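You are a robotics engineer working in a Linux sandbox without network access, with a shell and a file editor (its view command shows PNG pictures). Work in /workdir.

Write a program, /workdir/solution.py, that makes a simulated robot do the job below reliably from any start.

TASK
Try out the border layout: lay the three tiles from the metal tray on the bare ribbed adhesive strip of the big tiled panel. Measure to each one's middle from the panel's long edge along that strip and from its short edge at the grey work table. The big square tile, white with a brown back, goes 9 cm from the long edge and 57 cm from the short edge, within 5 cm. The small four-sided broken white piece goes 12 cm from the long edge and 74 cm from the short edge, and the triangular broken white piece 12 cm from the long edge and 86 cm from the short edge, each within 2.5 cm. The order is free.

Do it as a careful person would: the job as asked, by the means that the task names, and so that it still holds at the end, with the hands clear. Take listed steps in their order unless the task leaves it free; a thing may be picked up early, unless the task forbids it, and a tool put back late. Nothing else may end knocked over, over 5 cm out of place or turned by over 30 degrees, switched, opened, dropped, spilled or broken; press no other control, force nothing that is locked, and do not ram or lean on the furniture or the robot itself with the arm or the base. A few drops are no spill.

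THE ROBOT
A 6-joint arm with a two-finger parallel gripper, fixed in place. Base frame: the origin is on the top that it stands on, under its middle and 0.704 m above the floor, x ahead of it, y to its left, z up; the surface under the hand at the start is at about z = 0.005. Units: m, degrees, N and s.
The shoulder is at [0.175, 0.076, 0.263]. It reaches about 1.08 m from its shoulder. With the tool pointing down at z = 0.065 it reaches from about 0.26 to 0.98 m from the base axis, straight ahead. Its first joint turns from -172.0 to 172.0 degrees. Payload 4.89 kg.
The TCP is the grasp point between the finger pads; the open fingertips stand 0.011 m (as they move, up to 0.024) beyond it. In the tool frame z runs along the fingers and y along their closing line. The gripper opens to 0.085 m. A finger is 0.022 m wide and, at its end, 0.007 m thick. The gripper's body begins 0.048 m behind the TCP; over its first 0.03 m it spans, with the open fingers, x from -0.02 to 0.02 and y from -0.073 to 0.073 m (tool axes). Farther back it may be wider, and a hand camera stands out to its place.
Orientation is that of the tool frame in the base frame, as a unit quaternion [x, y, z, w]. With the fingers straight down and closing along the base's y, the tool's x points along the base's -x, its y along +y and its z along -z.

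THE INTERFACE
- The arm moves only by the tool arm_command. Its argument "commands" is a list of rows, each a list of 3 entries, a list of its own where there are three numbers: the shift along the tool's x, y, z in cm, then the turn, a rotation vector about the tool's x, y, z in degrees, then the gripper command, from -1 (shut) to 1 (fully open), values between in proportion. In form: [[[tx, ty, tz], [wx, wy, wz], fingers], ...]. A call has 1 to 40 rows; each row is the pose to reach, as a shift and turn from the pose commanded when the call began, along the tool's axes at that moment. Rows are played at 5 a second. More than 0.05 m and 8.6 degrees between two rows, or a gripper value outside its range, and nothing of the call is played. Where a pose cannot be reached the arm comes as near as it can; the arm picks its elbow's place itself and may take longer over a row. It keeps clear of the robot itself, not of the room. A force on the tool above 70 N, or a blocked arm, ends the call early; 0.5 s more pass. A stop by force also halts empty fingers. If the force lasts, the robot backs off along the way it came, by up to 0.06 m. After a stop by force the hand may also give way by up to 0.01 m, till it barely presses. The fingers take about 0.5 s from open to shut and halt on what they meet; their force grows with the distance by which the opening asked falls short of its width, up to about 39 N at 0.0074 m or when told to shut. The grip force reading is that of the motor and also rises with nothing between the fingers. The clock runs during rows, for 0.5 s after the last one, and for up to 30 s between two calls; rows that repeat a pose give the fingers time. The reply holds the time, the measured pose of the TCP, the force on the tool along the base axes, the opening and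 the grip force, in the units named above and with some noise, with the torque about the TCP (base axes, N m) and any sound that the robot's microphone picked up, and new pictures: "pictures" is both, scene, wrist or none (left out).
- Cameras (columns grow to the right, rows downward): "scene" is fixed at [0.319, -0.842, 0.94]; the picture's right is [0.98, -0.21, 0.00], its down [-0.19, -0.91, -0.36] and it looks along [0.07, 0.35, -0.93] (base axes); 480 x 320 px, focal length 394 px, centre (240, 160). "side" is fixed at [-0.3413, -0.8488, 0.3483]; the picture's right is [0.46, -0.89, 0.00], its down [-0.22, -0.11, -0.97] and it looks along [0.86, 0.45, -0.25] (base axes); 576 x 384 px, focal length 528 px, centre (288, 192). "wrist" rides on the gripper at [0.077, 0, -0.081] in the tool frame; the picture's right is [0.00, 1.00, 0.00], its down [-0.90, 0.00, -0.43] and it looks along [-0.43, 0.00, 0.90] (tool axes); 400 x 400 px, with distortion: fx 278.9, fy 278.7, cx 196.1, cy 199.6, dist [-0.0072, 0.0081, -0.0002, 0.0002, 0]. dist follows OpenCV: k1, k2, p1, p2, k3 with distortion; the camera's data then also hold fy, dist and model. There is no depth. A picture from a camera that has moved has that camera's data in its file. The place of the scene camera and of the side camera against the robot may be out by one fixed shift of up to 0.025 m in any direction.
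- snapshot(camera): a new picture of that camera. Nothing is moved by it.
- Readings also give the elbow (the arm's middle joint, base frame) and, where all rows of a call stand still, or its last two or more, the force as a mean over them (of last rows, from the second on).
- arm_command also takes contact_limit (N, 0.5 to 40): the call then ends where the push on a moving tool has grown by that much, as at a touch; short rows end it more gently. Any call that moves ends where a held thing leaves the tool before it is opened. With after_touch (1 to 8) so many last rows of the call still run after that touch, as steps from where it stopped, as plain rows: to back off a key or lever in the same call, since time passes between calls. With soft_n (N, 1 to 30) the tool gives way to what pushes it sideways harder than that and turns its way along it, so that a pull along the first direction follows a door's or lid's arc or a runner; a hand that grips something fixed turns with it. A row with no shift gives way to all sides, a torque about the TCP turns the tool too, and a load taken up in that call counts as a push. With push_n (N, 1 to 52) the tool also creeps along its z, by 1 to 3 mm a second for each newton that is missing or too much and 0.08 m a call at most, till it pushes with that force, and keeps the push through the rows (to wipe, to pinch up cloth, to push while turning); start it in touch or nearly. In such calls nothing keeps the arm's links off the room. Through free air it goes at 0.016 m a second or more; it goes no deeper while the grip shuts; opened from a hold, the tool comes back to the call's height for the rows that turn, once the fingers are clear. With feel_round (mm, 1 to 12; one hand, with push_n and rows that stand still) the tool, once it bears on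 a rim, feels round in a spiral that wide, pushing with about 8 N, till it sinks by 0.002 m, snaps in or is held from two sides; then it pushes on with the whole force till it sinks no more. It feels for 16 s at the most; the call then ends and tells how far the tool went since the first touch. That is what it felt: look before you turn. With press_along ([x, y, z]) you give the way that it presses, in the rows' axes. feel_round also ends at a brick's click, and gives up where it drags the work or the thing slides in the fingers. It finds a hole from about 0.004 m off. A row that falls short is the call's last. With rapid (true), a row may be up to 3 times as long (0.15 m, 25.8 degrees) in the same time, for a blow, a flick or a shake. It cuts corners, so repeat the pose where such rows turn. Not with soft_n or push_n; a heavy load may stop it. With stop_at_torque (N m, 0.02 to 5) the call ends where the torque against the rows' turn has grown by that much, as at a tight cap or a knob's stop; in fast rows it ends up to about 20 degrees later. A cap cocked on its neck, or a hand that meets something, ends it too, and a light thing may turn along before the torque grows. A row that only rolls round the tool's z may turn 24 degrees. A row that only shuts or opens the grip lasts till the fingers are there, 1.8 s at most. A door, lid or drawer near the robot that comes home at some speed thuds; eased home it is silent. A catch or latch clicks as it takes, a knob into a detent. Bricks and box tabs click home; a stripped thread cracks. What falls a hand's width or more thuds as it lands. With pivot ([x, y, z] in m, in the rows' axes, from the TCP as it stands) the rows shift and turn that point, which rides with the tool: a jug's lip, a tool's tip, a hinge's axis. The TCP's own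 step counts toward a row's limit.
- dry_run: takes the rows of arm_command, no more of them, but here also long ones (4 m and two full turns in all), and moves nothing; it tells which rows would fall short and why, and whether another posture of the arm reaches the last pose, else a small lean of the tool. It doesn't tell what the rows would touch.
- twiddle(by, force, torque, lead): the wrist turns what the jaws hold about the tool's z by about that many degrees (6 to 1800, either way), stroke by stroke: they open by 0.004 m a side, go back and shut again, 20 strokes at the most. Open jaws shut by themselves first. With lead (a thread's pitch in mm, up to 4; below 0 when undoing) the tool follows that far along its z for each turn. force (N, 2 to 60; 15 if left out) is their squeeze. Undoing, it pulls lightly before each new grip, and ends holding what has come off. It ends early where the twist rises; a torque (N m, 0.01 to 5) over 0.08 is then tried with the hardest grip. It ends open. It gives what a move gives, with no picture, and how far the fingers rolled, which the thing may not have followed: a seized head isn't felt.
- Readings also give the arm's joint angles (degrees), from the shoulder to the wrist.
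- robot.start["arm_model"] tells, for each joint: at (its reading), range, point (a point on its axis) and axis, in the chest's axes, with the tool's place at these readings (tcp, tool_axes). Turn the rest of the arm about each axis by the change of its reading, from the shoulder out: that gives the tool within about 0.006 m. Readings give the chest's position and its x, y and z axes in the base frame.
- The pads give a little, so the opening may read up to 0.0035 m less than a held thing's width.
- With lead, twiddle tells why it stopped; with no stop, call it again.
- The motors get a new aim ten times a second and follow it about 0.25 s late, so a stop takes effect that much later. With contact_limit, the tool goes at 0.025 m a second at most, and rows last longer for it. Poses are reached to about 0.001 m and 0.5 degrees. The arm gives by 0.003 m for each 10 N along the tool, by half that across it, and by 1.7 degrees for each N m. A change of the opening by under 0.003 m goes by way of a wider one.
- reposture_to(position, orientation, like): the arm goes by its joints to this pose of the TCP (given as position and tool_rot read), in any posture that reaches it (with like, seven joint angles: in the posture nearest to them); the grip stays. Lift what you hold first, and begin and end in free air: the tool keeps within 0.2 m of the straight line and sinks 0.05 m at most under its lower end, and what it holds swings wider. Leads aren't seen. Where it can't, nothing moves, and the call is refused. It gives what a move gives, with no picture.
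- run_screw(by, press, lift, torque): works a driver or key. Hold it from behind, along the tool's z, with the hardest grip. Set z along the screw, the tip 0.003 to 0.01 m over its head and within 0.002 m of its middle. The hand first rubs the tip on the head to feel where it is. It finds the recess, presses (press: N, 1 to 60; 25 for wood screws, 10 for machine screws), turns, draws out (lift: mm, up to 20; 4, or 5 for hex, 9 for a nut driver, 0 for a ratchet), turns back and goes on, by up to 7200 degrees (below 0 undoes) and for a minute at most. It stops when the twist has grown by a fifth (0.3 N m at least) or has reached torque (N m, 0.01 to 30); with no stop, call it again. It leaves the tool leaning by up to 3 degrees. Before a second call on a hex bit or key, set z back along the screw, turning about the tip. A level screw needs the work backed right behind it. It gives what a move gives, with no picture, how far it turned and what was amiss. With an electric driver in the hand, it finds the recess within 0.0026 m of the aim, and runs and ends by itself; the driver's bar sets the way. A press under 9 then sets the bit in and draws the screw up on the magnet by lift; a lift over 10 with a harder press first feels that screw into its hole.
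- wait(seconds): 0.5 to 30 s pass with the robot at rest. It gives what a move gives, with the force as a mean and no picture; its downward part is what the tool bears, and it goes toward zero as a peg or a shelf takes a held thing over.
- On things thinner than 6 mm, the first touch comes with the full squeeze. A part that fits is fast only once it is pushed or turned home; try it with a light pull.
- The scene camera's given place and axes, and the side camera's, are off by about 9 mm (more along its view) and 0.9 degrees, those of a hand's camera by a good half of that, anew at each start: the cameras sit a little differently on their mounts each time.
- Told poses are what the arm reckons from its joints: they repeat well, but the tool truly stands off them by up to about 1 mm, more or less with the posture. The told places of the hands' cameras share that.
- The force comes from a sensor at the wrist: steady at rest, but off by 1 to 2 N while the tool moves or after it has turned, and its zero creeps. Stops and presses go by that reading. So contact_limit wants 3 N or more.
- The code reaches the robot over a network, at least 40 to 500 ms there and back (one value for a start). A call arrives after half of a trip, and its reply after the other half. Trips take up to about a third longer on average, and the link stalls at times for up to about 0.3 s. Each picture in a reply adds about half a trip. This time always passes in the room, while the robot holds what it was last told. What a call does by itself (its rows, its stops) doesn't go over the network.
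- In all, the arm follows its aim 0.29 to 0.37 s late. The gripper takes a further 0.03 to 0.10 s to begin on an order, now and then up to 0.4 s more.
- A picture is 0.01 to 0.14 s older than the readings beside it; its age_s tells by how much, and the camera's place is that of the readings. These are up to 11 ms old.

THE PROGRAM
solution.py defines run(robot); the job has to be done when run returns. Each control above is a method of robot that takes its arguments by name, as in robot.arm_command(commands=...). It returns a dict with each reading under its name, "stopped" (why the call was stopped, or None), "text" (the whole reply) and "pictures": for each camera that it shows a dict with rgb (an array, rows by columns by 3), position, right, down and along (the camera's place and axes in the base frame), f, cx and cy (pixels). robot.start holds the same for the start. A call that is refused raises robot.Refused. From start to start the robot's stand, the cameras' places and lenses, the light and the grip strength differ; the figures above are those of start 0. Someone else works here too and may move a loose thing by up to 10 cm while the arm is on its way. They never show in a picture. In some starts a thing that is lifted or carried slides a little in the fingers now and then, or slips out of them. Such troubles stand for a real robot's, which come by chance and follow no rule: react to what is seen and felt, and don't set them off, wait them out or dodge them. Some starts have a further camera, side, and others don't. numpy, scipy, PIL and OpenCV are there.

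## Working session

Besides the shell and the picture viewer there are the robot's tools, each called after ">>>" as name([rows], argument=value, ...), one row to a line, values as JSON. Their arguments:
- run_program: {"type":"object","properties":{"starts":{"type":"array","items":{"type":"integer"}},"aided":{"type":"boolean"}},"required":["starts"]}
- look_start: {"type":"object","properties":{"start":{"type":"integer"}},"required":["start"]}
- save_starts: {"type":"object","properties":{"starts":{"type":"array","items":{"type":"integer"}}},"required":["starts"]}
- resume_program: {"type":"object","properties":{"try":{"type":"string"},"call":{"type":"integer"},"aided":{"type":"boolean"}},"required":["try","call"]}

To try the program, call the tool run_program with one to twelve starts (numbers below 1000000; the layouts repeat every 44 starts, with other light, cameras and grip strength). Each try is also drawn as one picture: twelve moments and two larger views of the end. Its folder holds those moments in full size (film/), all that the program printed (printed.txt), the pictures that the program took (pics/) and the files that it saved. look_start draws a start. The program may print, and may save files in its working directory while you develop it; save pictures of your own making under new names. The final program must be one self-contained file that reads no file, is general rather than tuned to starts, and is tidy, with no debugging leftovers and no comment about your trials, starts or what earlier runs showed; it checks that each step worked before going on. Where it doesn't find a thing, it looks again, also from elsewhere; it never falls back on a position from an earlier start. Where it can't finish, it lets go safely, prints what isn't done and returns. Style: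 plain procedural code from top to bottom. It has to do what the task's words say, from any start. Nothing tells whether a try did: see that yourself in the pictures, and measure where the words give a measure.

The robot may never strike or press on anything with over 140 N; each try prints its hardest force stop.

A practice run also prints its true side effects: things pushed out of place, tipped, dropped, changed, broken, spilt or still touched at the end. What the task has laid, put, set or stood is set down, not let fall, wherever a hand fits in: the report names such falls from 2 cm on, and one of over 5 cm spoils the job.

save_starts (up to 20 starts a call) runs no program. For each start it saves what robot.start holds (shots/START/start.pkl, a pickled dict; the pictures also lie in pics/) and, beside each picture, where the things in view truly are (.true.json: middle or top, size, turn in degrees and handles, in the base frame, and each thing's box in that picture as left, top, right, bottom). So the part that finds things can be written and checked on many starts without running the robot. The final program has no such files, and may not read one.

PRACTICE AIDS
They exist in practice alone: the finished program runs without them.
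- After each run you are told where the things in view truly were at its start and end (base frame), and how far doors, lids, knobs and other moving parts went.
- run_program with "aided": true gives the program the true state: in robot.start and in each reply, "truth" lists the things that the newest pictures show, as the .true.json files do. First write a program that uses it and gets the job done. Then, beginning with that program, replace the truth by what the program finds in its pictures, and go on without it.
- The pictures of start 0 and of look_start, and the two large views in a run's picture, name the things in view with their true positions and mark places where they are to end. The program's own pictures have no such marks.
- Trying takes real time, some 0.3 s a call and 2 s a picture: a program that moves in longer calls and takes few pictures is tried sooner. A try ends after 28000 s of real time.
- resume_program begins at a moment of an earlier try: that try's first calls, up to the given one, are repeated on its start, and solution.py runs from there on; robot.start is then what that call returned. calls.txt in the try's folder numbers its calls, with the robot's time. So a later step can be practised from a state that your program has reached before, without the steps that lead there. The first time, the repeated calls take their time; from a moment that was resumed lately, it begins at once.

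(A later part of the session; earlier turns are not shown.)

```bash
cd /workdir && wc -l solution.py && python3 -m py_compile solution.py && echo compiled && grep -nE "open\(|imwrite|\.save\(|pickle|truth|np\.load|TODO|debug" solution.py; echo "--- prints"; grep -n "print(" solution.py; echo "--- imports"; grep -nE "^(import|from) " solution.py; ls -l --time-style=full-iso solution.py; ls -ldt --time-style=full-iso runs/* | head -30
```

```text
1222 solution.py
compiled
--- prints
838:        print(f"The {TILE} slipped out of the fingers over the rack; looking for it again.")
911:            print(f"The {TILE} slipped out of the fingers on the way; looking for it again.")
1127:            print(f"The {name} slipped out of the fingers; looking for it again.")
1150:            print(f"The {name} lies with its brown back up and cannot be turned over.")
1177:        print("The panel's edges were not found.")
1180:        print(f"The {TILE} could not be taken from the rack and is in the way of the pieces.")
1217:        print(f"The robot refused a move: {refusal}")
1222:            print(f"Not done: the {name} does not lie at its place.")
--- imports
7:import itertools
9:import cv2
10:import numpy as np
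11:from scipy import ndimage
12:from scipy.optimize import least_squares
13:from scipy.spatial.transform import Rotation
-rw-r--r-- 1 agent agent 57818 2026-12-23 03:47:29.632455361 +0000 solution.py
drwxr-xr-x 4 agent agent 4096 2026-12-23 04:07:39.496499580 +0000 runs/027_start70400
drwxr-xr-x 4 agent agent 4096 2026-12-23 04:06:34.684497211 +0000 runs/027_start70409
drwxr-xr-x 4 agent agent 4096 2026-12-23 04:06:24.428496837 +0000 runs/027_start70404
drwxr-xr-x 4 agent agent 4096 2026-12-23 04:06:17.072496568 +0000 runs/027_start70406
drwxr-xr-x 4 agent agent 4096 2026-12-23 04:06:13.468496436 +0000 runs/027_start70401
drwxr-xr-x 4 agent agent 4096 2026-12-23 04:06:11.036496347 +0000 runs/027_start70405
drwxr-xr-x 4 agent agent 4096 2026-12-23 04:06:10.224496317 +0000 runs/027_start70412
drwxr-xr-x 4 agent agent 4096 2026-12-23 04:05:57.916495868 +0000 runs/027_start70407
drwxr-xr-x 4 agent agent 4096 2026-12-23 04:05:53.412495703 +0000 runs/027_start70408
drwxr-xr-x 4 agent agent 4096 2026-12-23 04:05:49.256495551 +0000 runs/027_start70410
drwxr-xr-x 4 agent agent 4096 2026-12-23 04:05:43.180495329 +0000 runs/027_start70403
drwxr-xr-x 4 agent agent 4096 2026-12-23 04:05:42.496495304 +0000 runs/027_start70402
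drwxr-xr-x 4 agent agent 4096 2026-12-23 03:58:27.932479421 +0000 runs/026_start5017
drwxr-xr-x 4 agent agent 4096 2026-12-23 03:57:44.488477833 +0000 runs/026_start5018
drwxr-xr-x 4 agent agent 4096 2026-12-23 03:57:40.152477675 +0000 runs/026_start5005
drwxr-xr-x 4 agent agent 4096 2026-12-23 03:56:38.260475413 +0000 runs/026_start5000
drwxr-xr-x 4 agent agent 4096 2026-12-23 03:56:34.788475286 +0000 runs/026_start5022
drwxr-xr-x 4 agent agent 4096 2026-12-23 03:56:33.968475256 +0000 runs/026_start5019
drwxr-xr-x 4 agent agent 4096 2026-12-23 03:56:03.664474148 +0000 runs/026_start5003
drwxr-xr-x 4 agent agent 4096 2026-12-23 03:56:02.604474109 +0000 runs/026_start5004
drwxr-xr-x 4 agent agent 4096 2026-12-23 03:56:00.992474051 +0000 runs/026_start5020
drwxr-xr-x 4 agent agent 4096 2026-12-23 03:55:56.540473888 +0000 runs/026_start5016
drwxr-xr-x 4 agent agent 4096 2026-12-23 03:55:56.028473869 +0000 runs/026_start5001
drwxr-xr-x 4 agent agent 4096 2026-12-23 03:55:27.248472817 +0000 runs/026_start5002
drwxr-xr-x 4 agent agent 4096 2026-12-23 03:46:42.424453635 +0000 runs/025_start36
drwxr-xr-x 4 agent agent 4096 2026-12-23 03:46:16.744452697 +0000 runs/025_start34
drwxr-xr-x 4 agent agent 4096 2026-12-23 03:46:14.664452621 +0000 runs/025_start22
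drwxr-xr-x 4 agent agent 4096 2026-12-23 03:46:14.400452611 +0000 runs/025_start44
drwxr-xr-x 4 agent agent 4096 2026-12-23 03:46:13.040452561 +0000 runs/025_start311
drwxr-xr-x 4 agent agent 4096 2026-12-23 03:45:48.492451664 +0000 runs/025_start1006
```

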